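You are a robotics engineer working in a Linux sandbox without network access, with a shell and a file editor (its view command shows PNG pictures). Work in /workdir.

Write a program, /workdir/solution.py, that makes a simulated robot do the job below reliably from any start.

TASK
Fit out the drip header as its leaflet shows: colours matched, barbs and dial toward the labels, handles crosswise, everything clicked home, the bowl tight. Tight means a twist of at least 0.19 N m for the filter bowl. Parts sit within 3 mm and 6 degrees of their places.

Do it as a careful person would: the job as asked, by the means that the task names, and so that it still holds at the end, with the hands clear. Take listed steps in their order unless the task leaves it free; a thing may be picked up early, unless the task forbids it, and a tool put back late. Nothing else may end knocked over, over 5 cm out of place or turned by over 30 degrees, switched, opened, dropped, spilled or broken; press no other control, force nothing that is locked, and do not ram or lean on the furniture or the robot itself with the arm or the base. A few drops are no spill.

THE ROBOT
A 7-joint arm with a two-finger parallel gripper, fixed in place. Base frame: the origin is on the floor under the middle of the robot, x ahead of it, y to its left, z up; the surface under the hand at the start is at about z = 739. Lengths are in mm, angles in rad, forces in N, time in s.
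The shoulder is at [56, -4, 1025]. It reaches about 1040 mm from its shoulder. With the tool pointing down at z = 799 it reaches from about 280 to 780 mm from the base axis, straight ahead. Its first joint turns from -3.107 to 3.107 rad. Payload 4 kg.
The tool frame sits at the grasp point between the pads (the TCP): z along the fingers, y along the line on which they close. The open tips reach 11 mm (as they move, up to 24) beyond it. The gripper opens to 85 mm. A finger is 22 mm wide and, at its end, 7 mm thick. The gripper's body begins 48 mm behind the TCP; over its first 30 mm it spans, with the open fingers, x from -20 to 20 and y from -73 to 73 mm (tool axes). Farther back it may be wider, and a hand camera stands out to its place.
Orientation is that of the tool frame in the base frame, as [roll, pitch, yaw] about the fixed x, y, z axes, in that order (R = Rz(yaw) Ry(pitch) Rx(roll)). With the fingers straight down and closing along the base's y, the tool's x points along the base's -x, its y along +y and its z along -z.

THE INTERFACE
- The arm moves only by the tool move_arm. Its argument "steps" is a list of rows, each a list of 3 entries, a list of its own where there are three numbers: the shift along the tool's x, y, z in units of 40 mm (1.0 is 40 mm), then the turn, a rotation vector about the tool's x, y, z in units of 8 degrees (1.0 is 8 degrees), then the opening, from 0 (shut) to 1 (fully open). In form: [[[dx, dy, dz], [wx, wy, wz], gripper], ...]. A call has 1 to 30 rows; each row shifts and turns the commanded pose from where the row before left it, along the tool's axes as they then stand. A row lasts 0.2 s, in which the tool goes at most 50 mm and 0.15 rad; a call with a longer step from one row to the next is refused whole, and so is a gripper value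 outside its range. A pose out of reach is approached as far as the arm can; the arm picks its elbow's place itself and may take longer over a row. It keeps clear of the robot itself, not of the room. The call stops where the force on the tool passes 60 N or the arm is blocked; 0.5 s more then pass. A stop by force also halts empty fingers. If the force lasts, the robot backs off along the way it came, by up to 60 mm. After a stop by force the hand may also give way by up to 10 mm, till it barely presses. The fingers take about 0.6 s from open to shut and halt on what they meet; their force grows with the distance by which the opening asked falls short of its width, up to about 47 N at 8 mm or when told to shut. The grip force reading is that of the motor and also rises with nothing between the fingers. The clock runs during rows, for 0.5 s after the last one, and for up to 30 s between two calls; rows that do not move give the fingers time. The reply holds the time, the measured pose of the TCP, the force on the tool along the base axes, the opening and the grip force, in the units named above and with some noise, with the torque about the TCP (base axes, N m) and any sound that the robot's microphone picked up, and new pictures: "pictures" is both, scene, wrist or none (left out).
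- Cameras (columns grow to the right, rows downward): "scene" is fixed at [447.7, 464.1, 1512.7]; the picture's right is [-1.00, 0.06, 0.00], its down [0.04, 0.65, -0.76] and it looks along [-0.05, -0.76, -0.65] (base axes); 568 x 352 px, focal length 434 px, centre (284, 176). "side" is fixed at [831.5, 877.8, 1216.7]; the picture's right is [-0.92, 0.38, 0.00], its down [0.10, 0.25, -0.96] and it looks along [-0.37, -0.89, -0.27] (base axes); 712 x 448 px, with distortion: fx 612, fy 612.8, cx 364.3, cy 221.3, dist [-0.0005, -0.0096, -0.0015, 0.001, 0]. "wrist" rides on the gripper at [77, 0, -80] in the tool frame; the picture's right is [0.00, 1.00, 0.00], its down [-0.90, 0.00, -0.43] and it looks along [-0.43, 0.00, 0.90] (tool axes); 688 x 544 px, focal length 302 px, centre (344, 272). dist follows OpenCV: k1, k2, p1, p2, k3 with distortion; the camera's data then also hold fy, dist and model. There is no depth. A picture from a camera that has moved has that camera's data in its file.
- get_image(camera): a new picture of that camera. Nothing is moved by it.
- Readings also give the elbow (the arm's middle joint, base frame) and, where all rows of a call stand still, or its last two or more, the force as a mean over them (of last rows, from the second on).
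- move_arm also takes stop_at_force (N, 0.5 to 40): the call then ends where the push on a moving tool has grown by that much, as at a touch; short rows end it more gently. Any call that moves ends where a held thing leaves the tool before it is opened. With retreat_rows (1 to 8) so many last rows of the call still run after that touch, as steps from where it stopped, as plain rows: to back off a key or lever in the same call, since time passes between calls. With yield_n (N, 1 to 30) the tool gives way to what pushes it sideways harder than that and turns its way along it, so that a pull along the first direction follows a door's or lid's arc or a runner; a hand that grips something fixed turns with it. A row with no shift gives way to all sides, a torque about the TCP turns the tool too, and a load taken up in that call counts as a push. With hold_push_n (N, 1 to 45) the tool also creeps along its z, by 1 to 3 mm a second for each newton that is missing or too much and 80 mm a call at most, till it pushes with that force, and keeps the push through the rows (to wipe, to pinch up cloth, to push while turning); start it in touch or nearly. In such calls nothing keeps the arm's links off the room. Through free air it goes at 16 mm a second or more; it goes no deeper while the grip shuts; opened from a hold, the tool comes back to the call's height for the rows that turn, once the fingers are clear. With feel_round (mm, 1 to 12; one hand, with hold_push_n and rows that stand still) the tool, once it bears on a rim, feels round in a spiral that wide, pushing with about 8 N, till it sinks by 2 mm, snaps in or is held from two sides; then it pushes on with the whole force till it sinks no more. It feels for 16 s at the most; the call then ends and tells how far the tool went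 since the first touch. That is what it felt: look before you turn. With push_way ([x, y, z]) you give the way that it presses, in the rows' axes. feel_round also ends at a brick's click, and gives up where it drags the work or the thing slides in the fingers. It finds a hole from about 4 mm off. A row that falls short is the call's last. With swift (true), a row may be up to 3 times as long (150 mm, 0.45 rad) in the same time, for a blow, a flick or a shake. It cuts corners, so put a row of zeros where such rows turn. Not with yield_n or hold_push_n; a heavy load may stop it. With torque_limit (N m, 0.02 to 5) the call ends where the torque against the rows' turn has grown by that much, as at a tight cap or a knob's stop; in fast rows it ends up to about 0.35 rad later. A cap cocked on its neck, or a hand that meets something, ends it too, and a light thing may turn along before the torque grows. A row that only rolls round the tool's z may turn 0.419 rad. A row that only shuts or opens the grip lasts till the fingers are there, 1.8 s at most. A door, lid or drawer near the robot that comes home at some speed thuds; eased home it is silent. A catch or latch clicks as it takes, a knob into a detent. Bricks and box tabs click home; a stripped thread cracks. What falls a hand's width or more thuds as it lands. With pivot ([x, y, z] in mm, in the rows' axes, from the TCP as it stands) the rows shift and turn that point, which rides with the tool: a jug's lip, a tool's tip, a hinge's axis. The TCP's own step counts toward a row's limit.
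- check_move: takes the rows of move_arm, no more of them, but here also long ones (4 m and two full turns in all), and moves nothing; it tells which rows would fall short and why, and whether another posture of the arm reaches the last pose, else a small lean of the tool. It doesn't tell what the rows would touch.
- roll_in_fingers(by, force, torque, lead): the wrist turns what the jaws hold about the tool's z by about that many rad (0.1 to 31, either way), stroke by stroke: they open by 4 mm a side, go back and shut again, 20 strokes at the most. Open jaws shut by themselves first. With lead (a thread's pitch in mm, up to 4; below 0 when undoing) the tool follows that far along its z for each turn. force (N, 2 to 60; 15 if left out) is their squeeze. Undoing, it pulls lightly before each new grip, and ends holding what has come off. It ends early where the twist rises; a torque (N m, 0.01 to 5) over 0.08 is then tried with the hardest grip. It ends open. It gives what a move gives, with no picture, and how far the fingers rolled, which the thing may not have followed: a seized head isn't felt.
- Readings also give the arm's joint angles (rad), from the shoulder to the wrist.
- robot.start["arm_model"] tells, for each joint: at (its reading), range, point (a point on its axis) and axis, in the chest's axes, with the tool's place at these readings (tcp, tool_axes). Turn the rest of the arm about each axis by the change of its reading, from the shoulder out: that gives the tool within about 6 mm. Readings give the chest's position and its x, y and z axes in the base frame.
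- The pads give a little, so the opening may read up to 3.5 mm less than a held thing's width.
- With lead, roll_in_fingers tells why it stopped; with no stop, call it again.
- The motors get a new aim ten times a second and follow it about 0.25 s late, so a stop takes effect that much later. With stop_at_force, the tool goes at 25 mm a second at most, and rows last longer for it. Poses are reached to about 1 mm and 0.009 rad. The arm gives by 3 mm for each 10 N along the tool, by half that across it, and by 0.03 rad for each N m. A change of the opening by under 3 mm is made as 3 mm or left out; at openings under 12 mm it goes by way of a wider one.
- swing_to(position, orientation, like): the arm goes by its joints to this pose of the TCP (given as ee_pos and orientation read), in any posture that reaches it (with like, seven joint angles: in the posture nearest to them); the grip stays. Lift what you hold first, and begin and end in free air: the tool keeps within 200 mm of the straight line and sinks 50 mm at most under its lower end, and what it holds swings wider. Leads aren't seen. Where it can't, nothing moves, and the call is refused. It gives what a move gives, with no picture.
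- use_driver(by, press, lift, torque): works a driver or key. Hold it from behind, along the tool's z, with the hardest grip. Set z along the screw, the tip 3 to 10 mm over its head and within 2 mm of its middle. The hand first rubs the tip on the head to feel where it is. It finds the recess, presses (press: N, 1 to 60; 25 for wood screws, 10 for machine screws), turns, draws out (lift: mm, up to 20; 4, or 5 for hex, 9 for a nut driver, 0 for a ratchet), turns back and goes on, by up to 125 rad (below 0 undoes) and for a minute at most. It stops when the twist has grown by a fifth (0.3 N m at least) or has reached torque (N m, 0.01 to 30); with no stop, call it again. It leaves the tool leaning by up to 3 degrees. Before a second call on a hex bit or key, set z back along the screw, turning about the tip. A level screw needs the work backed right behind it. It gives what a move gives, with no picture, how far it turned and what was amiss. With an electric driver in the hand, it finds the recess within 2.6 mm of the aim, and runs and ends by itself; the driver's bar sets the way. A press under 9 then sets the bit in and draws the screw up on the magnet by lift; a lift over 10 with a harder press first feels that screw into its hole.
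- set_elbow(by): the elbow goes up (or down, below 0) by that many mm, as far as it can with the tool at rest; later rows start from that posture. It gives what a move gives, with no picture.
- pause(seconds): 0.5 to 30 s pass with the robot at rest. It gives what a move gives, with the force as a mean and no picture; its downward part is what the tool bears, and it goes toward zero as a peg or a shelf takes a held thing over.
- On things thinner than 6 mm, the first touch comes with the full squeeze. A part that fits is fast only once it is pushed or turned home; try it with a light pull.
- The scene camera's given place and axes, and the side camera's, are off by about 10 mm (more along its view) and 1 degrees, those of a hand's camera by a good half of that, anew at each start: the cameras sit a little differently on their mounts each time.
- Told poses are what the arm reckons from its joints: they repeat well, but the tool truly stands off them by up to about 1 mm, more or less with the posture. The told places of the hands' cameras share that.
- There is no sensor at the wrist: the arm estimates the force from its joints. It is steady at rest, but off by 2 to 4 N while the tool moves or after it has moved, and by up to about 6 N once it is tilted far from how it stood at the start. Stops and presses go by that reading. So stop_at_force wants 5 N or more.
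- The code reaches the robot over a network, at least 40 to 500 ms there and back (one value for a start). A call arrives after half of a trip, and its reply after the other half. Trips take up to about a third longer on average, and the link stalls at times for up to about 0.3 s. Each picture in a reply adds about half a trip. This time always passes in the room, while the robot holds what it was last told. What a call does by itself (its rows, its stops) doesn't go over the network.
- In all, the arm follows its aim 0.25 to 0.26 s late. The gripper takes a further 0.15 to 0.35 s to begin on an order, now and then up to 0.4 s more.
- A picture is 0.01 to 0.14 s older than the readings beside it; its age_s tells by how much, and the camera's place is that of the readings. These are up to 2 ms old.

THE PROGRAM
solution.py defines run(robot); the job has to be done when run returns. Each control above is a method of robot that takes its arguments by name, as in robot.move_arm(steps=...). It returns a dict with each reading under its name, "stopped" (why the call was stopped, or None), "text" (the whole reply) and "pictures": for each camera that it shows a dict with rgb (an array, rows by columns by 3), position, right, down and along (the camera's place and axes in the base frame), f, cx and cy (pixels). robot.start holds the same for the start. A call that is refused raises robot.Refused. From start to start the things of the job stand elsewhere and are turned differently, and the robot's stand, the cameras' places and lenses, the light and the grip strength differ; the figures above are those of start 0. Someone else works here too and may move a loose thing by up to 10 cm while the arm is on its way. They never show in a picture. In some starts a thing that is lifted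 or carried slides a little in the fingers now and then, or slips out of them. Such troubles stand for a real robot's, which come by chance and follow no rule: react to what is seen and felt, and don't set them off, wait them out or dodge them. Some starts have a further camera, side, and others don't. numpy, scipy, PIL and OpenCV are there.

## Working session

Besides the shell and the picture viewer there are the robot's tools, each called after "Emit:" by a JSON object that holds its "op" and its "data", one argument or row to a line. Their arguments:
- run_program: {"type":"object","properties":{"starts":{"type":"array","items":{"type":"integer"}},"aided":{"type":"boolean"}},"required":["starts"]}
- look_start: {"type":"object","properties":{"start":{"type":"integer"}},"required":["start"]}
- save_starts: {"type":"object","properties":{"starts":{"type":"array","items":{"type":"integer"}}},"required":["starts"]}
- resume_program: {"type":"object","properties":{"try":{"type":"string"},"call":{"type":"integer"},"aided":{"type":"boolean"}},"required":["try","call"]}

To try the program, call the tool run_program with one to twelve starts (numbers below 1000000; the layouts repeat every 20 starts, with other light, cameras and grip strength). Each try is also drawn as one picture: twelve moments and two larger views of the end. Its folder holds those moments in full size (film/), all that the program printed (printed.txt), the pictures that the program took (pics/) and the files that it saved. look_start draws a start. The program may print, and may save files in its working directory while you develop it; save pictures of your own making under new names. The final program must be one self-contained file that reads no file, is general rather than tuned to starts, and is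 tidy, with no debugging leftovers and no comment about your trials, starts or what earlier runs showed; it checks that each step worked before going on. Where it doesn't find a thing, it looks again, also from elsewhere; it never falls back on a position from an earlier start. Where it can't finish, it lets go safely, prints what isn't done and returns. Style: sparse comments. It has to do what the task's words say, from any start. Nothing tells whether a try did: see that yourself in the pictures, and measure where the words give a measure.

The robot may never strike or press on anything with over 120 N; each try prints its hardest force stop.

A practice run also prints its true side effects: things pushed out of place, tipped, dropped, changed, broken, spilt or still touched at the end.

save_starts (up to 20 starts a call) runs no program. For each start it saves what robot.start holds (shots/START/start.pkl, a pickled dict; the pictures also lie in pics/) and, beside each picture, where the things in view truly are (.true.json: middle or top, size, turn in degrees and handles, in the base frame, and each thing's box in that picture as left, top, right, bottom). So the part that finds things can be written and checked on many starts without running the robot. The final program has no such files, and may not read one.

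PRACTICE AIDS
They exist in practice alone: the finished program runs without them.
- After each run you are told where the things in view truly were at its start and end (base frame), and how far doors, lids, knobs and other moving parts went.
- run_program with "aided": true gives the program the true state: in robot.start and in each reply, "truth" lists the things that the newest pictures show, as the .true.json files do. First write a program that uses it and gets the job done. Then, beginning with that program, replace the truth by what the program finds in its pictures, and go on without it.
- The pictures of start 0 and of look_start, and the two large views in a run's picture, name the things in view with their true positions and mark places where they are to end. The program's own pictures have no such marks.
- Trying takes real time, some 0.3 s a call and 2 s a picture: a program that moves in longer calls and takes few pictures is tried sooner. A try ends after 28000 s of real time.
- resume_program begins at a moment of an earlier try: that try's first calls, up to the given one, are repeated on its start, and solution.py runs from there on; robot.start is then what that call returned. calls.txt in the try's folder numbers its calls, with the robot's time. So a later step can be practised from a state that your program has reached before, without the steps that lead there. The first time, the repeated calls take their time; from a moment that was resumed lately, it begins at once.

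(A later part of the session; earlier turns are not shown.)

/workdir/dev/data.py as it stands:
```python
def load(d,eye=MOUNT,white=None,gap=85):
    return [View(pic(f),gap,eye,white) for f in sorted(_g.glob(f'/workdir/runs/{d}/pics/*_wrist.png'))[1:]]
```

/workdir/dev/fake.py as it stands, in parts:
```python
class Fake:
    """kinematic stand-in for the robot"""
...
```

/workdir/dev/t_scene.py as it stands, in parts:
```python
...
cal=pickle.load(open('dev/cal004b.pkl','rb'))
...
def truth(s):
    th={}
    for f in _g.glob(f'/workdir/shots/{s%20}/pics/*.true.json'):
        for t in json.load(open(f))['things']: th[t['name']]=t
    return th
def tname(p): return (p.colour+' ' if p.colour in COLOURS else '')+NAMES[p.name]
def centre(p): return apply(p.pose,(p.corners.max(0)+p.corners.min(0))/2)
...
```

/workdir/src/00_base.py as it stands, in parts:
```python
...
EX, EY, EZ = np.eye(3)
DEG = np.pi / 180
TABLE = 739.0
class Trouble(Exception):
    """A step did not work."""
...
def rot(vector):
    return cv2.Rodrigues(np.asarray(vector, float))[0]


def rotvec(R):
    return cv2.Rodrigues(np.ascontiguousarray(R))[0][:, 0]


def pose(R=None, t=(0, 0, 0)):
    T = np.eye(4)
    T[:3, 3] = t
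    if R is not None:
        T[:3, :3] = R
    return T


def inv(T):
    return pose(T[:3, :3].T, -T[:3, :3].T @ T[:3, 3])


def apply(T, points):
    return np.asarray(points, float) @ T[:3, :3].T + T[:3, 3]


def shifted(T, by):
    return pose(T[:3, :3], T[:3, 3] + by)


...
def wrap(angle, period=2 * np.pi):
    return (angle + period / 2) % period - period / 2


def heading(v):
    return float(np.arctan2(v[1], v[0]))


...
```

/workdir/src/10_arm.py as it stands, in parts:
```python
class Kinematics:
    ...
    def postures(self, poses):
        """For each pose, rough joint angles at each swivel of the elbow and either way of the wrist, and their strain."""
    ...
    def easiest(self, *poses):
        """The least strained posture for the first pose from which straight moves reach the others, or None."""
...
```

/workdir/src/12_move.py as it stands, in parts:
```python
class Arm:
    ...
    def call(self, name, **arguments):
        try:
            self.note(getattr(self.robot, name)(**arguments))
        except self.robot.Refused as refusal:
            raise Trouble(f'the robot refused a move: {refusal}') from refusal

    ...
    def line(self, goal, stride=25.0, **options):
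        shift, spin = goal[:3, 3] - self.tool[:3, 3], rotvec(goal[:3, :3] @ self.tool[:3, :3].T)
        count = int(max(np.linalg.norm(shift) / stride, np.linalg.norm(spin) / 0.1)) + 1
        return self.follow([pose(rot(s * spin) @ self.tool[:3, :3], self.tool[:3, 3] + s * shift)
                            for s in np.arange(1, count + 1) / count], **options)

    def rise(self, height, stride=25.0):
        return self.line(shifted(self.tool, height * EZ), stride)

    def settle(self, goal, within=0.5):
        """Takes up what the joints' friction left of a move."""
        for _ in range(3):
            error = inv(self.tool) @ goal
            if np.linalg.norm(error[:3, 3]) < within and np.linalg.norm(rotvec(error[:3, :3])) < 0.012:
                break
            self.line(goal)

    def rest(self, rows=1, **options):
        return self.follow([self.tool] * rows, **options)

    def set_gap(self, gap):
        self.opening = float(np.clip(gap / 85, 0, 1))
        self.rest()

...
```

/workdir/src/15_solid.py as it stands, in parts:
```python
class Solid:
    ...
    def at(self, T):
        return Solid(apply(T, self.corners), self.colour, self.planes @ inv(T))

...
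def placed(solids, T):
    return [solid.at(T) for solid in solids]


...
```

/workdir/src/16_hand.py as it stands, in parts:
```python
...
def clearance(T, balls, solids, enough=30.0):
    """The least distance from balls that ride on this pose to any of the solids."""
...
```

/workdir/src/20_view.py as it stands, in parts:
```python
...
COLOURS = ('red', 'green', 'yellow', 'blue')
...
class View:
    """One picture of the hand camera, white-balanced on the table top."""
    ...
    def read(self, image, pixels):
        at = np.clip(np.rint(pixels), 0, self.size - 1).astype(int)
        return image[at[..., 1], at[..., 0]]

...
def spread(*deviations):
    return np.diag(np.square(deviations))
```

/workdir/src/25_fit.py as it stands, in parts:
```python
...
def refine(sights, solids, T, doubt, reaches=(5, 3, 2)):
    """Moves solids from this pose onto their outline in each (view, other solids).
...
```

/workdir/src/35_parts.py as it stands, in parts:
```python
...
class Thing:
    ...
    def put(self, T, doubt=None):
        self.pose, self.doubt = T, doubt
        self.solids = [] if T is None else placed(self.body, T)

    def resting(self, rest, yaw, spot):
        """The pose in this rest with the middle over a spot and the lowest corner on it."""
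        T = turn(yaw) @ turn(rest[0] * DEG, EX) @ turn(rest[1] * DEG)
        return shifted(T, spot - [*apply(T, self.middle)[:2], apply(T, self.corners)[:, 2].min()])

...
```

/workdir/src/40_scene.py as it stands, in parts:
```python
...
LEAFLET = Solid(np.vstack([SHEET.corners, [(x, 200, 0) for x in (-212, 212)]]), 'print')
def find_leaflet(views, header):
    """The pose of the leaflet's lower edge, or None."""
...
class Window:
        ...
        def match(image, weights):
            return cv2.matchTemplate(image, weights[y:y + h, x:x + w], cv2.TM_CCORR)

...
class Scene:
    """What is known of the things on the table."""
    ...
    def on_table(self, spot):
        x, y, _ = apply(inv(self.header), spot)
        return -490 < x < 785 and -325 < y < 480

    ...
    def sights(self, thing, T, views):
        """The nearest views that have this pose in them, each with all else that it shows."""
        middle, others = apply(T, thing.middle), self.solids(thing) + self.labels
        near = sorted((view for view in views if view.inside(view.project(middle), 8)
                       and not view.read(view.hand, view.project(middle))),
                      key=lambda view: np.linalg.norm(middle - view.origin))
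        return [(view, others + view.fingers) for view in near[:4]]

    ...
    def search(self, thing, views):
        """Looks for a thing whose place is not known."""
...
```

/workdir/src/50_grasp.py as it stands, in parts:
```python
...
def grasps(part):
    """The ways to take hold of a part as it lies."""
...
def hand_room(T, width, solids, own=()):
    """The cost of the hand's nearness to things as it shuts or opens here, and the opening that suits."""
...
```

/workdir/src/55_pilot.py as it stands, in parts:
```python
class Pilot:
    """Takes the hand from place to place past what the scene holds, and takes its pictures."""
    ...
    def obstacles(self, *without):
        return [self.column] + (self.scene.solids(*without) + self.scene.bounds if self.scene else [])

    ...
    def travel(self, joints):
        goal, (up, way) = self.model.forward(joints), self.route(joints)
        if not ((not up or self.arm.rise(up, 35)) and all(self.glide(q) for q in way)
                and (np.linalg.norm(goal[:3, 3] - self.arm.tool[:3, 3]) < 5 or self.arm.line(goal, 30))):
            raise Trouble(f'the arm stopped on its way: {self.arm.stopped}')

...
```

```bash
cd /workdir && cat src/50_grasp.py src/55_pilot.py src/60_survey.py dev/h_survey.py dev/L.py dev/build.py dev/data.py dev/fake.py
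```

```text
# The tool's pose in the part's frame, the width between the pads, and how far it is from being a firm hold.
Grasp = collections.namedtuple('Grasp', 'tool width cost')
PLAYS = (18, 12, 8)


def grasps(part):
    """The ways to take hold of a part as it lies."""
    up, found = part.pose[2, :3], []
    for line in part.grips:
        points = np.linspace(line.start, line.end, 65)
        axis, length = unit(points[-1] - points[0]), np.linalg.norm(points[-1] - points[0])
        ways = line.ways
        if ways is None:
            ways = [level(k * np.pi / 12) for k in range(12)] if abs(up[2]) > 0.95 else [unit(np.cross(axis, up))]
        tip = fingertip(line.width)
        for closing in [sign * way for way in ways for sign in (-1, 1) if abs(way @ up) < 0.45]:
            for lean in np.arange(-180, 180, 7.5) * DEG:
                way_in = np.cross(closing, EZ) * np.sin(lean) - EZ * np.cos(lean)
                if way_in @ up > -0.4 or (abs(up[2]) > 0.95 and abs(wrap(lean, 15 * DEG)) > 0.01):
                    continue
                R = frame(way_in, closing)[:3, :3]
                slant = abs(axis @ way_in)
                for anchor in points[np.linspace(0, 64, int(length / 5) + 1 if slant > 0.3 else 3).astype(int)]:
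                    for depth in (0,) if slant > 0.99 else (-2, 2, 5, 8, 11):
                        T = pose(R, anchor - way_in * (tip - depth))
                        local = (points - T[:3, 3]) @ R
                        touch = (np.abs(local[:, 0]) < 11.2) & (local[:, 2] < tip + 0.1) & (local[:, 2] > tip - 37)
                        if touch.mean() * length > 7:
                            centre = local[touch].mean(0)
                            lever = np.linalg.norm(points[touch].mean(0) - part.middle)
                            cost = 12 / (touch.mean() * length) + (centre[0] / 8) ** 2 + (lever / 60) ** 2
                            found.append(Grasp(T, line.width, cost))
    return found


def hand_room(T, width, solids, own=()):
    """The cost of the hand's nearness to things as it shuts or opens here, and the opening that suits."""
    low = min((apply(T, balls[:, :3])[:, 2] - balls[:, 3]).min() for balls in (hand_balls(width), hand_balls(width + 12)))
    best = (np.inf, None)
    if low - TABLE > 1.2:
        shut = min(clearance(T, hand_balls(width), solids, 10), 3 * (low - TABLE))
        for play in PLAYS:
            balls = hand_balls(width + play)
            room = min(shut, clearance(T, balls, solids, 10), clearance(shifted(T, 12 * EZ), balls, solids, 10))
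            if room > 1.0:
                best = min(best, (4 / room - 0.4 + 4 / play - 0.2, width + play), key=lambda option: option[0])
            if room >= shut:
                break
    if best[1] and own and min(clearance(shifted(T, k * EZ), hand_balls(width + 8), own, 3) for k in (0, 8, 16, 28)) < 2.5:
        return np.inf, None
    return best


class Pilot:
    """Takes the hand from place to place past what the scene holds, and takes its pictures."""

    def __init__(self, robot):
        self.robot, self.arm = robot, Arm(robot)
        self.model = self.arm.model
        self.column = rod(60, TABLE - 50, self.model.shoulder[2] + 60, 'print', 12).at(pose(t=self.model.shoulder * [1, 1, 0]))
        self.eye, self.white, self.scene = MOUNT, None, None
        self.held, self.hold = None, None  # the part in the fingers, and its pose in the tool's frame

    def picture(self):
        return View(self.robot.get_image(camera='wrist')['pictures']['wrist'], self.arm.gap, self.eye, self.white)

    def obstacles(self, *without):
        return [self.column] + (self.scene.solids(*without) + self.scene.bounds if self.scene else [])

    def load(self):
        """Balls round the hand and what it holds."""
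        balls = hand_balls(round(self.arm.gap))
        if self.held:
            balls = np.vstack([balls, np.column_stack([apply(self.hold, self.held.balls[:, :3]), self.held.balls[:, 3]])])
        return balls

    def legs(self, a, b):
        """Postures from one to another, close enough for the robot to swing straight from each to the next."""
        path = np.array([self.model.forward(q)[:3, 3] for q in np.linspace(a, b, 7)])
        stray = np.linalg.norm(path - np.linspace(path[0], path[-1], 7), axis=1).max()
        if stray < 150 and path[:, 2].min() > path[[0, -1], 2].min() - 35:
            return [b]
        return self.legs(a, (a + b) / 2) + self.legs((a + b) / 2, b)

    def route(self, joints):
        """How far to rise first, and the postures to swing through to end over this one, clear of everything."""
        balls, solids, goal = self.load(), self.obstacles(self.held), self.model.forward(joints)

        def clear(q):
            T = self.model.forward(q)
            return (apply(T, balls[:, :3])[:, 2] - balls[:, 3]).min() > TABLE + 55 and clearance(T, balls, solids) > room

        def passable(a, b):
            count = int(np.abs((b - a) * [9, 9, 8, 7, 4, 5, 2]).sum() * 3) + 3
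            return all(clear(a + (b - a) * (k * 0.618 % 1)) for k in range(1, count))

        lifts = (0, 30, 60, 100, 150, 210, 290)
        for room in (14, 5):
            starts, ends = ({lift: q for lift in lifts
                             if (q := self.model.track(low, shifted(T, lift * EZ))) is not None and clear(q)}
                            for low, T in ((self.arm.joints, self.arm.tool), (joints, goal)))
            for up, down, tuck in sorted(itertools.product(starts, ends, (0, 0.2, 0.45)),
                                         key=lambda way: way[0] + way[1] + 700 * way[2]):
                way = [starts[up], ends[down]]
                if tuck:
                    way.insert(1, np.mean(way, 0) - tuck * np.array([0, 1, 0, -0.3, 0, -0.7, 0]))
                if all(passable(a, b) for a, b in zip(way, way[1:])):
                    return up, [q for a, b in zip(way, way[1:]) for q in self.legs(a, b)]
        raise Trouble('there is no free way there')

    def glide(self, joints):
        """Swings to a posture, or goes straight where that comes to the same."""
        goal = self.model.forward(joints)
        if np.abs(joints - self.arm.joints).max() < 0.35:
            straight = self.model.track(self.arm.joints, goal)
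            if straight is not None and np.abs(straight - joints).max() < 0.1:
                return self.arm.line(goal, 35)
        return self.arm.swing(joints)

    def travel(self, joints):
        goal, (up, way) = self.model.forward(joints), self.route(joints)
        if not ((not up or self.arm.rise(up, 35)) and all(self.glide(q) for q in way)
                and (np.linalg.norm(goal[:3, 3] - self.arm.tool[:3, 3]) < 5 or self.arm.line(goal, 30))):
            raise Trouble(f'the arm stopped on its way: {self.arm.stopped}')

    def look(self, spot, target, roll=None):
        """A picture of the target from as near this spot as is easy, with the last joint near the roll if given."""
        inward = unit((self.model.shoulder + 520 * unit((spot - self.model.shoulder) * [1, 1, 0]) - spot) * [1, 1, 0])
        poses, costs = [], []
        for pull, lift, yaw in itertools.product(range(0, 320, 40), (0, 60, 140), np.arange(12) * np.pi / 6):
            origin = spot + pull * inward + lift * EZ
            poses.append(frame(target - origin, level(yaw), origin) @ turn(-13 * DEG, EX) @ inv(self.eye))
            costs.append(pull / 60 + lift / 50)
        q, strain = self.model.postures(np.array(poses))
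        cost = strain + np.array(costs)[:, None] + 0.15 * np.abs(q - self.arm.joints).max(-1)
        if roll is not None:
            cost += (q[..., 6] - roll) ** 2
        solids, balls = self.obstacles(self.held), self.load()
        for k in np.argsort(cost.min(1))[:np.isfinite(cost.min(1)).sum()]:
            joints = self.model.track(q[k, cost[k].argmin()], poses[k])
            if joints is not None and clearance(poses[k], balls, solids) > 20:
                self.travel(joints)
                return self.picture()
        raise Trouble('there is no place to look from')


CLOSE_LOOKS = [((40, -90, 260), (120, -30, 15), 1.4), ((160, -140, 260), (160, -40, 15), 0.0),
               ((290, -90, 260), (210, -30, 15), -1.4)]
WIDE_LOOKS = [(530, -160), (530, 150), (170, 130), (-190, 150), (-190, -160), (170, -190)]


def first_sight(pilot):
    """A rough pose of the header and its labels' colours, from the start's pictures or else by looking round."""
    pictures = pilot.robot.start['pictures']
    for name in sorted(pictures, key=lambda name: name != 'wrist'):
        if spotted := spot_header(View(pictures[name], pilot.arm.gap, MOUNT)):
            return spotted
    foot = pilot.model.shoulder * [1, 1, 0]
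    for far, bearing in itertools.product((500, 620), (0, 0.45, -0.45, 0.9)):
        view = pilot.look(foot + 400 * level(bearing) + (TABLE + 420) * EZ, foot + far * level(bearing) + TABLE * EZ, 0.0)
        if spotted := spot_header(view):
            return spotted
    raise Trouble('the header is not to be seen')


def wide_looks(pilot, lean=(0, 0, 0)):
    header = pilot.scene.header
    return [pilot.look(apply(header, np.add((x, y, 390), lean)), apply(header, (x, y, 0)), 0.0) for x, y in WIDE_LOOKS]


def survey(pilot):
    """Finds the header, the camera's true place, the leaflet and the things on the table."""
    header, colours = first_sight(pilot)
    pilot.scene, views = Scene(header, colours), []
    for attempt in range(3):
        lean = np.array([20, -30, 25]) * attempt
        views += [pilot.look(apply(header, spot + lean), apply(header, target), roll) for spot, target, roll in CLOSE_LOOKS]
        views += wide_looks(pilot, lean)
        fitted = calibrate(views, colours)
        if fitted and fitted[2] > 0.85:
            break
    else:
        raise Trouble('the camera could not be lined up with the header')
    header, pilot.eye, _ = fitted
    pilot.white = np.median([view.white for view in views], 0)
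    pilot.scene = scene = Scene(header, colours)
    for view in views:
        view.set_eye(pilot.eye)
    if (leaflet := find_leaflet(views, header)) is not None:
        scene.leaflet = LEAFLET.at(leaflet)
    return views
import pickle
def run(robot):
    P=Pilot(robot); views=survey(P); H=P.scene.header
    th={t['name']:t for t in robot.start['truth']}
    for n in ('filter bowl','pressure gauge','filter spine','red line tap'):
        if n in th:
            c=np.array(th[n]['centre']); side=level(np.random.default_rng(int(abs(c[0]))).uniform(0,6.28))
            try: P.look(c*[1,1,0]+(TABLE+230)*EZ+70*side,c)
            except Trouble as e: print(n,e)
    pickle.dump((H,P.eye),open('cal.pkl','wb'))
import glob as _g, json, pickle, sys, time, os
exec(''.join(open(f).read() for f in sorted(_g.glob('/workdir/src/*.py'))))
np.set_printoptions(precision=2, suppress=True, linewidth=190)
def pic(p):
    d=json.load(open(p.replace('.png','.json'))); d['rgb']=cv2.imread(p)[...,::-1].copy(); return d
exec(open('/workdir/dev/masks.py').read())
import sys,glob
# build.py [harness.py] : concatenates src into solution.py
s=''.join(open(f).read() for f in sorted(glob.glob('/workdir/src/*.py')))
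if len(sys.argv)>1: s+='\n\n'+open(sys.argv[1]).read()
open('/workdir/solution.py','w').write(s)
def load(d,eye=MOUNT,white=None,gap=85):
    return [View(pic(f),gap,eye,white) for f in sorted(_g.glob(f'/workdir/runs/{d}/pics/*_wrist.png'))[1:]]
class Fake:
    """kinematic stand-in for the robot"""
    class Refused(Exception): pass
    def __init__(s,n):
        s.start=pickle.load(open(f'/workdir/shots/{n%20}/start.pkl','rb')); s.K=Kinematics(s.start); s.q=np.array(s.start['joint angles']); s.gap=85.; s.t=0; s.log=[]
    def rep(s,st=None):
        T=s.K.forward(s.q); return {'ee_pos':T[:3,3],'orientation':Rotation.from_matrix(T[:3,:3]).as_euler('xyz'),'joint angles':s.q.copy(),'finger_gap':s.gap,'wrist_force':[0,0,0],'ft_torque':[0,0,0],'stopped':st,'text':'','time':s.t}
    def swing_to(s,position,orientation,like):
        d=np.abs(np.array(like)-s.q).max(); s.t+=2+d/.45; s.q=np.array(like); s.log.append(f'S{d:.1f}'); return s.rep()
    def move_arm(s,steps,**k):
        T=s.K.forward(s.q); s.t+=.7+.2*len(steps); s.log.append(f'r{len(steps)}')
        for d,w,g in steps:
            T=T@pose(rot(np.array(w)*8*DEG),np.array(d)*40); q=s.K.track(s.q,T); s.gap=g*85
            if q is None: return s.rep('short')
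            s.q=q
        return s.rep()
```

View /workdir/start0/pics/000_wrist.png

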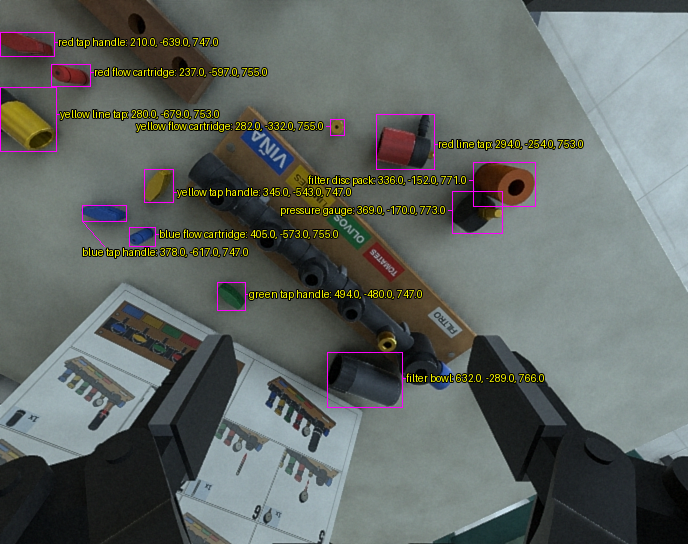

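```bash
cd /workdir && cat dev/masks.py dev/mont.py dev/t_scene.py; ls runs/002_start0/pics runs/003_start1/pics | head -80; cat shots/0/pics/000_wrist.true.json | head -60
```

```text
pal={'wood':(40,90,140),'black':(60,60,60),'grey':(200,130,130),'white':(255,255,255),'red':(0,0,255),'green':(0,200,0),'yellow':(0,255,255),'blue':(255,0,0),'orange':(0,128,255)}
def maskpic(v):
    im=np.zeros((544,688,3),np.uint8)
    for c,col in pal.items(): im[v.mask(c)]=col
    return im
def gam(v,g=0.6): return (255*(v.raw[...,::-1]/255.)**g).astype(np.uint8)
def grid(out,cols,f='/tmp/m.png'):
    out=list(out)
    while len(out)%cols: out.append(out[0]*0)
    cv2.imwrite(f,np.vstack([np.hstack(out[i:i+cols]) for i in range(0,len(out),cols)]))
import sys,cv2,numpy as np
# mont.py out cols scale crop(x0,y0,x1,y1|-) gamma files...
out,cols,sc,crop,g=sys.argv[1],int(sys.argv[2]),float(sys.argv[3]),sys.argv[4],float(sys.argv[5])
ims=[]
for f in sys.argv[6:]:
    cr=crop
    if ':' in f: f,cr=f.split(':')
    im=cv2.imread(f)
    if cr!='-':
        x0,y0,x1,y1=map(int,cr.split(',')); im=im[y0:y1,x0:x1]
    im=(255*(im/255.)**g).astype(np.uint8)
    im=cv2.resize(im,None,fx=sc,fy=sc,interpolation=cv2.INTER_CUBIC if sc>1 else cv2.INTER_AREA)
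    cv2.putText(im,f.split('/')[-1][:14],(4,14),0,0.5,(0,255,255),1)
    ims.append(im)
H=max(i.shape[0] for i in ims);W=max(i.shape[1] for i in ims)
ims=[cv2.copyMakeBorder(i,0,H-i.shape[0],0,W-i.shape[1],0) for i in ims]
while len(ims)%cols: ims.append(ims[0]*0)
cv2.imwrite(out,np.vstack([np.hstack(ims[i:i+cols]) for i in range(0,len(ims),cols)]))
exec(open('/workdir/dev/L.py').read())
cal=pickle.load(open('dev/cal004b.pkl','rb'))
NAMES={'cartridge':'flow cartridge','tap':'line tap','handle':'tap handle','gauge':'pressure gauge','spine':'filter spine','disc pack':'filter disc pack','bowl':'filter bowl'}
def truth(s):
    th={}
    for f in _g.glob(f'/workdir/shots/{s%20}/pics/*.true.json'):
        for t in json.load(open(f))['things']: th[t['name']]=t
    return th
def tname(p): return (p.colour+' ' if p.colour in COLOURS else '')+NAMES[p.name]
def centre(p): return apply(p.pose,(p.corners.max(0)+p.corners.min(0))/2)
def overlay(v,sc,S=1):
    im=cv2.resize(gam(v),None,fx=S,fy=S,interpolation=cv2.INTER_CUBIC)
    for so in [t.solids for t in sc.things if t.solids]+[[sc.leaflet]]:
        for s in so:
            if ((s.corners-v.origin)@v.camera[:3,2]).min()>20:
                h=cv2.convexHull(((v.project(s.corners)+.5)*S*8-4).astype(np.int32)); cv2.polylines(im,[h],True,(255,0,255),1,cv2.LINE_AA,3)
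    return im
if __name__=='__main__' and len(sys.argv)>1 and sys.argv[1].isdigit():
  out=[]
  for s in map(int,sys.argv[1:]):
    H,eye=cal[s]; pics=pickle.load(open(f'runs/004_start{s}/data.pkl','rb'))[1]
    vs=[View(p,gap,eye) for tag,gap,p,T in pics if tag in('survey','calib')]
    vs=[v for i,v in enumerate(vs) if i==0 or np.abs(v.tool-vs[i-1].tool).max()>5]
    sc=Scene(H,list(COLOURS)); t=time.time(); L=find_leaflet(vs,H); E=inv(H)@L; print(s,'leaflet',E[:3,3],rotvec(E[:3,:3])/DEG,round(time.time()-t,1))
    sc.leaflet=LEAFLET.at(L); th=truth(s)
    for p in sc.things:
        t=time.time(); sc.search(p,vs); dt=round(time.time()-t,1)
        if p.pose is None: print('  ',p,'MISSING',dt); continue
        if p in sc.racks: print('  ',p,round(p.score,2),dt,(inv(H)@p.pose)[:3,3]); continue
        tr=th[tname(p)]; print('  ',p,round(p.score,2),dt,centre(p)-tr['centre'],round(np.arccos(p.pose[2,2])/DEG),tr['tilt'])
    out+=[overlay(v,sc)[:400] for v in vs[1:3]]
  grid(out,2)
runs/002_start0/pics:
000_scene.json
000_scene.png
000_side.json
000_side.png
000_wrist.json
000_wrist.png
002_wrist.json
002_wrist.png
005_wrist.json
005_wrist.png
007_wrist.json
007_wrist.png
009_wrist.json
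009_wrist.png
012_wrist.json
012_wrist.png
014_wrist.json
014_wrist.png
016_wrist.json
016_wrist.png
019_wrist.json
019_wrist.png
021_wrist.json
021_wrist.png
023_wrist.json
023_wrist.png
026_wrist.json
026_wrist.png
029_wrist.json
029_wrist.png
032_wrist.json
032_wrist.png
034_wrist.json
034_wrist.png
037_wrist.json
037_wrist.png
039_wrist.json
039_wrist.png
041_wrist.json
041_wrist.png

runs/003_start1/pics:
000_scene.json
000_scene.png
000_side.json
000_side.png
000_wrist.json
000_wrist.png
002_wrist.json
002_wrist.png
005_wrist.json
005_wrist.png
007_wrist.json
007_wrist.png
010_wrist.json
010_wrist.png
012_wrist.json
012_wrist.png
015_wrist.json
015_wrist.png
018_wrist.json
018_wrist.png
022_wrist.json
022_wrist.png
024_wrist.json
024_wrist.png
026_wrist.json
026_wrist.png
029_wrist.json
029_wrist.png
033_wrist.json
033_wrist.png
036_wrist.json
036_wrist.png
038_wrist.json
038_wrist.png
041_wrist.json
041_wrist.png
045_wrist.json
{"time_s": 0.0, "things": [{"name": "filter disc pack", "centre": [336.0, -152.0, 771.0], "size": [36.0, 36.0, 64.0], "yaw": -140.0, "tilt": 0, "foot_top_z": [739.0, 803.0], "box": [473, 162, 535, 206]}, {"name": "red flow cartridge", "centre": [237.0, -597.0, 755.0], "size": [14.0, 14.0, 32.0], "yaw": 155.0, "tilt": 0, "foot_top_z": [739.0, 771.0], "box": [51, 64, 90, 86]}, {"name": "green flow cartridge", "centre": [241.0, -787.0, 755.0], "size": [14.0, 14.0, 32.0], "yaw": 57.0, "tilt": 0, "foot_top_z": [739.0, 771.0]}, {"name": "yellow flow cartridge", "centre": [282.0, -332.0, 755.0], "size": [14.0, 14.0, 32.0], "yaw": -163.0, "tilt": 0, "foot_top_z": [739.0, 771.0], "box": [330, 119, 344, 135]}, {"name": "blue flow cartridge", "centre": [405.0, -573.0, 755.0], "size": [14.0, 14.0, 32.0], "yaw": -20.0, "tilt": 0, "foot_top_z": [739.0, 771.0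], "box": [129, 227, 155, 246]}, {"name": "filter spine", "centre": [717.0, 3.0, 791.0], "size": [15.0, 15.0, 92.0], "yaw": -135.0, "tilt": 0, "foot_top_z": [745.0, 837.0]}, {"name": "filter bowl", "centre": [632.0, -289.0, 766.0], "size": [56.0, 56.0, 107.0], "yaw": 62.0, "tilt": 92, "foot_top_z": [736.0, 796.0], "box": [327, 352, 402, 407]}, {"name": "pressure gauge", "centre": [369.0, -170.0, 773.0], "size": [45.0, 22.0, 70.0], "yaw": -34.0, "tilt": 165, "foot_top_z": [733.0, 812.0], "box": [452, 191, 502, 233]}, {"name": "red line tap", "centre": [294.0, -254.0, 753.0], "size": [34.0, 55.0, 61.0], "yaw": 168.0, "tilt": 90, "foot_top_z": [729.0, 776.0], "box": [376, 114, 434, 169]}, {"name": "red tap handle", "centre": [210.0, -639.0, 747.0], "size": [40.0, 16.0, 17.0], "yaw": -101.0, "tilt": 0, "foot_top_z": [739.0, 756.0], "box": [0, 32, 54, 56]}, {"name": "green line tap", "centre": [26.0, -664.0, 753.0], "size": [34.0, 55.0, 61.0], "yaw": -163.0, "tilt": 90, "foot_top_z": [729.0, 776.0]}, {"name": "green tap handle", "centre": [494.0, -480.0, 747.0], "size": [40.0, 16.0, 17.0], "yaw": 39.0, "tilt": 0, "foot_top_z": [739.0, 756.0], "box": [217, 282, 245, 310]}, {"name": "yellow line tap", "centre": [280.0, -679.0, 753.0], "size": [34.0, 55.0, 61.0], "yaw": -49.0, "tilt": 90, "foot_top_z": [729.0, 776.0], "box": [0, 87, 56, 151]}, {"name": "yellow tap handle", "centre": [345.0, -543.0, 747.0], "size": [40.0, 16.0, 17.0], "yaw": 140.0, "tilt": 0, "foot_top_z": [739.0, 756.0], "box": [144, 169, 173, 202]}, {"name": "blue line tap", "centre": [129.0, -375.0, 753.0], "size": [34.0, 55.0, 61.0], "yaw": 146.0, "tilt": 90, "foot_top_z": [729.0, 776.0]}, {"name": "blue tap handle", "centre": [378.0, -617.0, 747.0], "size": [40.0, 16.0, 17.0], "yaw": -102.0, "tilt": 0, "foot_top_z":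 [739.0, 756.0], "box": [82, 205, 126, 221]}]}
```

```bash
cd /workdir && python3 dev/mont.py /tmp/m.png 4 0.5 - 0.7 runs/002_start0/pics/0{02,05,07,09,12,14,16,19,21,23,26,29,32,34,37,39}_wrist.png
```

```text
(no output)
```

View /tmp/m.png

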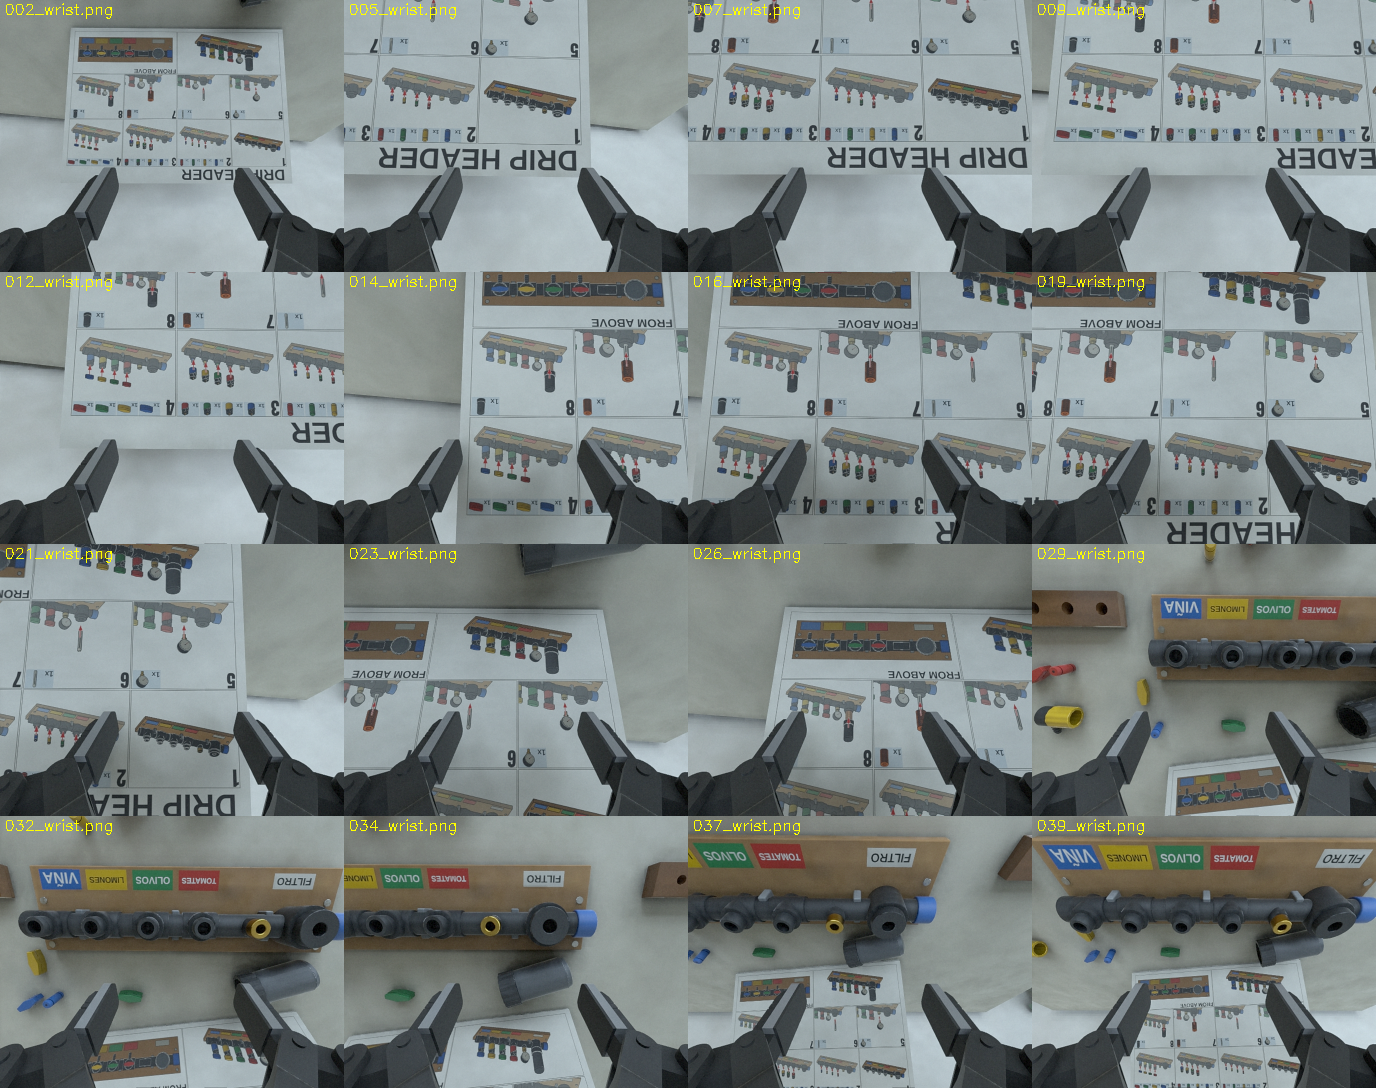

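```bash
cd /workdir && cat > dev/mkscene.py <<'EOF'
# builds cached scenes for experiments: dev/scene_S.pkl = (H, eye, white, leaflet, {str(thing):(pose,doubt)})
exec(open('/workdir/dev/t_scene.py').read().split("if __name__")[0])
exec(open('/workdir/dev/data.py').read())
for s in map(int,sys.argv[1:]):
    if s<20:
        H,eye=cal[s]; pics=pickle.load(open(f'runs/004_start{s}/data.pkl','rb'))[1]
        vs=[View(p,gap,eye) for tag,gap,p,T in pics if tag in('survey','calib')]
        vs=[v for i,v in enumerate(vs) if i==0 or np.abs(v.tool-vs[i-1].tool).max()>5]
    else:
        H,eye=pickle.load(open(f'runs/005_start{s}/cal.pkl','rb')); vs=load(f'005_start{s}',eye)
    sc=Scene(H,list(COLOURS)); L=find_leaflet(vs,H); sc.leaflet=LEAFLET.at(L); th=truth(s); line=[]
    for p in sc.things:
        t=time.time(); sc.search(p,vs); dt=round(time.time()-t,1)
        if p.pose is None: line.append(f'{p} MISSING'); continue
        if p in sc.racks: line.append(f'{p} {p.score:.2f}'); continue
        tr=th.get(tname(p)); 
        e=np.linalg.norm(centre(p)-tr['centre']) if tr else -1
        if e>1.5 or p.score<0.62 or e<0: line.append(f"{p} s{p.score:.2f} e{e:.1f} t{round(np.arccos(p.pose[2,2])/DEG)}/{tr and tr['tilt']}")
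    print(s,'; '.join(line),flush=True)
    pickle.dump((H,eye,np.median([v.white for v in vs],0),L,{str(p):(p.pose,p.doubt) for p in sc.things}),open(f'dev/scene_{s}.pkl','wb'))
EOF
(OMP_NUM_THREADS=1 python3 dev/mkscene.py 0 5 6 22 23 24 > /tmp/a.txt 2>&1 &  OMP_NUM_THREADS=1 python3 dev/mkscene.py 27 28 29 30 13 14 > /tmp/b.txt 2>&1; wait); cat /tmp/a.txt /tmp/b.txt
```

```text
0 long rack 0.87; short rack 0.78; disc pack s0.52 e0.4 t0/0; red tap s0.80 e1.9 t91/90; blue tap s0.81 e1.8 t89/90; spine MISSING; green handle s0.88 e1.7 t0/0; yellow handle s0.75 e1.8 t0/0
5 long rack 0.70; short rack 0.68; red tap s0.75 e1.7 t90/88; bowl s0.58 e2.8 t93/92; gauge s0.57 e1.3 t89/90; spine s0.54 e14.4 t0/0; blue cartridge s0.61 e1.2 t0/0
6 long rack 0.89; short rack 0.82; bowl s0.68 e1.6 t91/92; spine MISSING
22 long rack MISSING; short rack 0.67; red tap s0.77 e2.3 t91/90; green tap s0.73 e2.1 t90/90; blue tap s0.73 e1.7 t90/90; bowl s0.71 e1.8 t91/92; gauge s0.72 e2.3 t89/90; spine MISSING; red handle s0.57 e1.1 t0/0; green cartridge s0.62 e0.5 t0/0
23 long rack MISSING; short rack 0.67; disc pack s0.81 e2.4 t0/0; red tap s0.72 e1.8 t90/90; green tap s0.72 e3.1 t88/90; blue tap s0.73 e15.8 t88/90; bowl s0.56 e2.0 t92/92; gauge s0.78 e3.0 t91/90; spine MISSING; red handle s0.73 e2.0 t0/0; yellow handle s0.88 e2.0 t0/0; blue handle MISSING; red cartridge s0.60 e0.8 t0/0; green cartridge s0.61 e1.7 t0/0
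24 long rack 0.57; short rack 0.77; red tap s0.77 e1.7 t91/90; green tap s0.72 e1.8 t89/90; yellow tap s0.73 e2.5 t90/90; blue tap s0.73 e1.5 t90/90; bowl s0.53 e8.2 t85/92; spine MISSING; red handle s0.83 e2.4 t0/0; yellow cartridge MISSING; blue cartridge s0.75 e1.5 t0/0
27 long rack 0.61; short rack 0.73; bowl MISSING; spine MISSING
28 long rack 0.68; short rack MISSING; spine s0.56 e277.8 t93/0; blue cartridge s0.60 e1.5 t0/0
29 long rack MISSING; short rack 0.61; disc pack s0.87 e2.1 t0/0; red tap s0.75 e1.7 t90/90; green tap s0.68 e1.9 t92/90; yellow tap s0.76 e2.4 t91/90; bowl s0.51 e1.5 t92/92; gauge s0.75 e2.2 t87/90; spine MISSING; red handle s0.57 e0.9 t0/0; green handle s0.77 e1.5 t0/0; blue handle s0.65 e2.2 t0/0; red cartridge s0.81 e1.7 t0/0; green cartridge s0.72 e1.7 t0/0; yellow cartridge s0.60 e1.6 t0/0; blue cartridge s0.71 e1.8 t0/0
30 long rack 0.62; short rack 0.58; red tap s0.70 e1.8 t90/90; green tap s0.64 e3.0 t90/90; yellow tap s0.59 e0.8 t91/90; blue tap s0.78 e1.6 t91/90; gauge s0.61 e1.2 t89/90; spine MISSING
13 long rack 0.89; short rack 0.80; red tap s0.84 e1.8 t91/90; gauge s0.58 e0.6 t89/90; spine MISSING; blue handle s0.62 e0.9 t0/0; yellow cartridge s0.86 e1.8 t0/0
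14 long rack 0.70; short rack 0.72; bowl MISSING; gauge s0.55 e0.4 t91/90; spine MISSING; green handle s0.88 e2.6 t0/0
```

```bash
cd /workdir && cat > src/65_plan.py <<'EOF'


HOVER = 70.0
Plan = collections.namedtuple('Plan', 'cost grasp opening goal release')


def tilt_of(poses):
    return np.arccos(np.clip(-poses[..., 2, 2], -1, 1))


def strain_at(model, poses, lift):
    """The arm's strain in reaching each pose from straight above."""
    above = poses.copy()
    above[:, 2, 3] += lift
    return np.maximum(model.postures(poses)[1], model.postures(above)[1]).min(1)


def plan_move(pilot, part, goals, lift, slant):
    """The best grasp that takes a part from where it is to one of the goals, or None.

    The goals are (pose, cost) pairs that share one tilt; the hand should lean less than the slant there.
    """
    model, solids, options = pilot.model, pilot.obstacles(part), grasps(part)
    poses, extras = np.array([T for T, _ in goals]), np.array([cost for _, cost in goals])
    tools = np.array([grasp.tool for grasp in options])
    leans = tilt_of(poses[0] @ tools)
    costs = [grasp.cost for grasp in options] + 0.5 * (tilt_of(part.pose @ tools) / (50 * DEG)) ** 4 + (leans / slant) ** 2
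    costs = np.where(leans < 1.6 * slant, costs + strain_at(model, part.pose @ tools, HOVER), np.inf)
    best = Plan(np.inf, None, None, None, None)
    for k in np.argsort(costs):
        if costs[k] + 0.15 >= best.cost:
            break
        grasp, pick = options[k], part.pose @ tools[k]
        cost, opening = hand_room(pick, grasp.width, solids, part.solids)
        if costs[k] + cost + 0.15 >= best.cost or model.easiest(shifted(pick, HOVER * EZ), pick) is None:
            continue
        totals = costs[k] + cost + extras + strain_at(model, poses @ tools[k], lift)
        for j in np.argsort(totals)[:40]:
            if totals[j] + 0.1 >= best.cost:
                break
            place = poses[j] @ tools[k]
            cost, release = hand_room(place, grasp.width, solids, placed(part.body, poses[j]))
            if totals[j] + cost < best.cost and model.easiest(shifted(place, lift * EZ), place) is not None:
                best = Plan(totals[j] + cost, grasp, opening, poses[j], release)
    return best if best.grasp else None
EOF
cat > dev/x.py <<'EOF'
# helpers for aided experiments
import pickle, os, time, re
np.set_printoptions(precision=2, suppress=True, linewidth=190)
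NAMES={'cartridge':'flow cartridge','tap':'line tap','handle':'tap handle','gauge':'pressure gauge','spine':'filter spine','disc pack':'filter disc pack','bowl':'filter bowl'}
def tname(p): return (p.colour+' ' if p.colour in COLOURS else '')+NAMES[p.name]
def centre(p): return apply(p.pose,(p.corners.max(0)+p.corners.min(0))/2)
LOG=open('log.txt','a')
def log(*a): print(*a,file=LOG,flush=True)
class X:
    def __init__(s,robot,n=None):
        s.n=n if n is not None else int(os.getcwd().split('start')[-1].split('_')[0])
        s.P=P=Pilot(robot); s.arm=P.arm; s.robot=robot
        H,P.eye,P.white,L,th=pickle.load(open(f'/workdir/dev/scene_{s.n}.pkl','rb'))
        P.scene=s.sc=Scene(H,list(COLOURS)); s.sc.leaflet=LEAFLET.at(L); s.H=H
        for t in s.sc.things: t.put(*th[str(t)])
        s.by={str(t):t for t in s.sc.things}
        tr={t['name']:t for t in robot.start['truth']}
        sp=s.by['spine']
        if 'filter spine' in tr: sp.put(pose(t=np.array(tr['filter spine']['centre'])-46*EZ),spread(1,1,.5,.01,.01,.1))
        old=s.arm.note
        def note(r):
            old(r); s.r=r
        s.arm.note=note
    def pic(s,tag=''):
        r=s.robot.get_image(camera='wrist'); s.truth={t['name']:t for t in r.get('truth',[])}
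        log('pic',tag); return View(r['pictures']['wrist'],s.arm.gap,s.P.eye,s.P.white)
    def true(s,p):
        t=s.truth.get(tname(p))
        if t: log('  true',p,apply(inv(s.H),t['centre']),'yaw',round(wrap(t['yaw']*DEG-heading(s.H[:,0]))/DEG),'tilt',t['tilt'])
    def seat(s,p,yaw=0): return s.H@pose(rot(yaw*EZ),(p.x,0,p.seat))
    def seats(s,p): return [(s.seat(p,a),0) for a in np.arange(p.turns or 24)*2*np.pi/(p.turns or 24)]
    def spots(s,p,rest=(0,0)):
        c=apply(p.pose,p.middle); sol=s.P.obstacles(p); out=[]
        for dx,dy in itertools.product(range(-240,241,40),repeat=2):
            q=np.array([c[0]+dx,c[1]+dy,TABLE])
            if not s.sc.on_table(q): continue
            room=clearance(pose(t=q),np.array([[0,0,10,0.]]),sol,100)
            out.append((np.hypot(dx,dy)/300+max(90-room,0)/20+abs(np.hypot(q[0]-60,q[1])-480)/300,q))
        out.sort(key=lambda a:a[0])
        return [(p.resting(rest,a*np.pi/6,q),c) for c,q in out[:4] for a in range(12)]
    def pick(s,p,goals,lift,slant):
        t=time.time(); pl=plan_move(s.P,p,goals,lift,slant); 
        if pl is None: raise Trouble(f'no plan {p}')
        T=p.pose@pl.grasp.tool; log(p,'plan',round(pl.cost,2),'tilts',tilt_of(T)/DEG,tilt_of(pl.goal@pl.grasp.tool)/DEG,pl.opening,pl.release,pl.grasp.tool[:3,3],round(time.time()-t,1))
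        s.arm.opening=pl.opening/85
        s.P.travel(s.P.model.easiest(shifted(T,HOVER*EZ),T))
        v=s.pic('hover'); s.true(p)
        old=p.pose; tip=0.003 if old[2,2]>.999 else .05
        p.put(*refine(s.sc.sights(p,p.pose,[v]),p.body,p.pose,spread(2,2,0.3,tip,tip,.1))); log('  moved',(inv(old)@p.pose)[:3,3],rotvec((inv(old)@p.pose)[:3,:3])/DEG,apply(inv(s.H),centre(p)))
        T=p.pose@pl.grasp.tool
        s.arm.line(shifted(T,45*EZ)); ok=s.arm.line(T,10,stop_at_force=10); s.arm.settle(T); log('  down',ok,s.arm.stopped,s.arm.force)
        v=s.pic('down')
        old=p.pose; p.put(*refine(s.sc.sights(p,p.pose,[v]),p.body,p.pose,p.doubt*4+spread(.5,.5,.2,.002,.002,.01))); log('  moved',(inv(old)@p.pose)[:3,3],rotvec((inv(old)@p.pose)[:3,:3])/DEG)
        s.arm.set_gap(0); log('  grip',s.arm.gap,s.r['grasp_force'],s.arm.force)
        s.P.held,s.P.hold=p,inv(s.arm.tool)@p.pose; s.P.hold[1,3]-=apply(s.P.hold,p.grips[0].start)[1]*0; p.put(None)
        s.arm.rise(HOVER); s.inhand('lifted')
        return pl
    def inhand(s,tag):
        p=s.P.held; v=s.pic(tag); s.true(p); T=s.arm.tool@s.P.hold
        N,d=refine([(v,v.fingers+s.sc.solids(p)+s.sc.labels)],p.body,T,spread(1.5,1.5,1.5,.03,.03,.06)); E=inv(s.arm.tool)@N
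        log('  hold change (tool)',apply(E,p.middle)-apply(s.P.hold,p.middle),rotvec(E[:3,:3]@s.P.hold[:3,:3].T)/DEG,'gap',s.arm.gap,'est',apply(inv(s.H)@N,(p.corners.max(0)+p.corners.min(0))/2),'sd',np.sqrt(np.diag(d)))
        s.P.hold=E
    def over(s,G,lift):
        T=G@inv(s.P.hold); s.P.travel(s.P.model.easiest(shifted(T,lift*EZ),T)); s.inhand('over')
    def state(s,tag=''):
        F=inv(s.H)@s.arm.tool@(s.P.hold if s.P.held else np.eye(4)); R=s.H[:3,:3].T
        extra=' | '.join(l for l in re.split(r'\n',s.arm.text) if not re.match(r'(time|ee_pos|orientation|wrist_force|ft_torque|finger_gap|grasp_force|joint|elbow|chest)',l))
        log(f"  {tag} t{s.r['time']:.1f}",F[:3,3],rotvec(F[:3,:3])/DEG,'F',R@s.arm.force,'M',R@s.arm.torque,'gap',s.arm.gap,extra[:300])
    def goto(s,G,**k):
        r=s.arm.line(G@inv(s.P.hold),**k); return r
    def release(s,pl,up=70):
        p=s.P.held; p.put(s.arm.tool@s.P.hold,spread(2,2,1,.01,.01,.05)); s.arm.set_gap(pl.release); s.state('open'); s.P.held=None; s.arm.rise(up); s.pic('released'); s.true(p)
    def stand(s,p):
        pl=s.pick(p,s.spots(p),HOVER,60*DEG); s.over(pl.goal,HOVER)
        s.goto(shifted(pl.goal,8*EZ)); s.goto(shifted(pl.goal,-4*EZ),stride=3,stop_at_force=6); s.state('set'); s.release(pl)
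        p.put(pl.goal,spread(2,2,.3,.003,.003,.1))
    def probe(s,G,top,step=1.5,fmax=50,low=-25):
        s.goto(shifted(G,top*EZ)); s.arm.settle(shifted(G,top*EZ)@inv(s.P.hold)); s.arm.rest(3); s.state('start'); f0=s.arm.force[2]
        z=top
        while z>low:
            z-=step
            s.arm.call('move_arm',steps=[[(s.arm.tool[:3,:3].T@(-step*EZ)/40).tolist(),[0,0,0],s.arm.opening]]+[[[0,0,0],[0,0,0],s.arm.opening]]*2,pictures='none'); s.state(f'z{z:.1f}')
            if s.arm.force[2]-f0>fmax or s.arm.stopped: break
        s.pic('probed'); s.true(s.P.held)
EOF
cat > dev/h_x1.py <<'EOF'
exec(open('/workdir/dev/x.py').read())
def run(robot):
    x=X(robot); by=x.by
    def fit(p,top,lift,slant=25,**k):
        pl=x.pick(p,x.seats(p),lift,slant*DEG); x.over(pl.goal,lift); x.probe(pl.goal,top,**k); F=x.arm.tool@x.P.hold; x.release(pl); p.put(F,None)
    if x.n==0:
        fit(by['red cartridge'],32,60,step=2)
        x.stand(by['red tap']); fit(by['red tap'],22,50)
        fit(by['red handle'],14,45)
    if x.n==13:
        fit(by['gauge'],20,50,slant=45)
    if x.n==6:
        fit(by['spine'],18,45)
        fit(by['disc pack'],84,100,step=4)
        x.stand(by['bowl'])
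EOF
python3 dev/build.py dev/h_x1.py; cat > /tmp/t.py <<'EOF'
exec(open('/workdir/dev/L.py').read()); exec(open('/workdir/dev/fake.py').read()); os.chdir('/tmp'); exec(open('/workdir/dev/x.py').read())
for n,names in ((0,['red cartridge','red tap','red handle']),(13,['gauge']),(6,['spine','disc pack','bowl'])):
    r=Fake(n); th={}
    for f in _g.glob(f'/workdir/shots/{n}/pics/*.true.json'):
        for t in json.load(open(f))['things']: th[t['name']]=t
    r.start['truth']=list(th.values()); x=X(r,n)
    for k in names:
        p=x.by[k]; t=time.time()
        pl=plan_move(x.P,p,x.spots(p),70,60*DEG) if k in('red tap','bowl') else plan_move(x.P,p,x.seats(p),60,(45 if k=='gauge' else 25)*DEG)
        print(n,k,len(grasps(p)),round(time.time()-t,2),pl and (pl.cost,tilt_of(p.pose@pl.grasp.tool)/DEG,tilt_of(pl.goal@pl.grasp.tool)/DEG,pl.opening,pl.release,pl.grasp.tool[:3,3],pl.grasp.width))
EOF
OMP_NUM_THREADS=1 python3 /tmp/t.py
```

```text
0 red cartridge 5184 35.89 None
0 red tap 936 1.26 None
0 red handle 536 0.1 (np.float64(1.133603868530539), np.float64(0.006230337417009244), np.float64(0.0), 34, 34, array([ 0.  ,  0.  , 30.22]), 16)
13 gauge 618 0.52 None
6 spine 16008 1.47 (np.float64(0.3668453682188576), np.float64(0.0), np.float64(0.0), 33, 33, array([ 0.  ,  0.  , 54.91]), 15)
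6 disc pack 12072 1.01 (np.float64(0.369879511596252), np.float64(0.04046862561845407), np.float64(0.0), 54, 54, array([ 0. ,  0. , 39.8]), 36)
6 bowl 1850 1.15 (np.float64(2.2932697236195208), np.float64(38.94020666805475), np.float64(52.49999999999999), 68, 68, array([-0.23,  8.12, 67.05]), 50)
```

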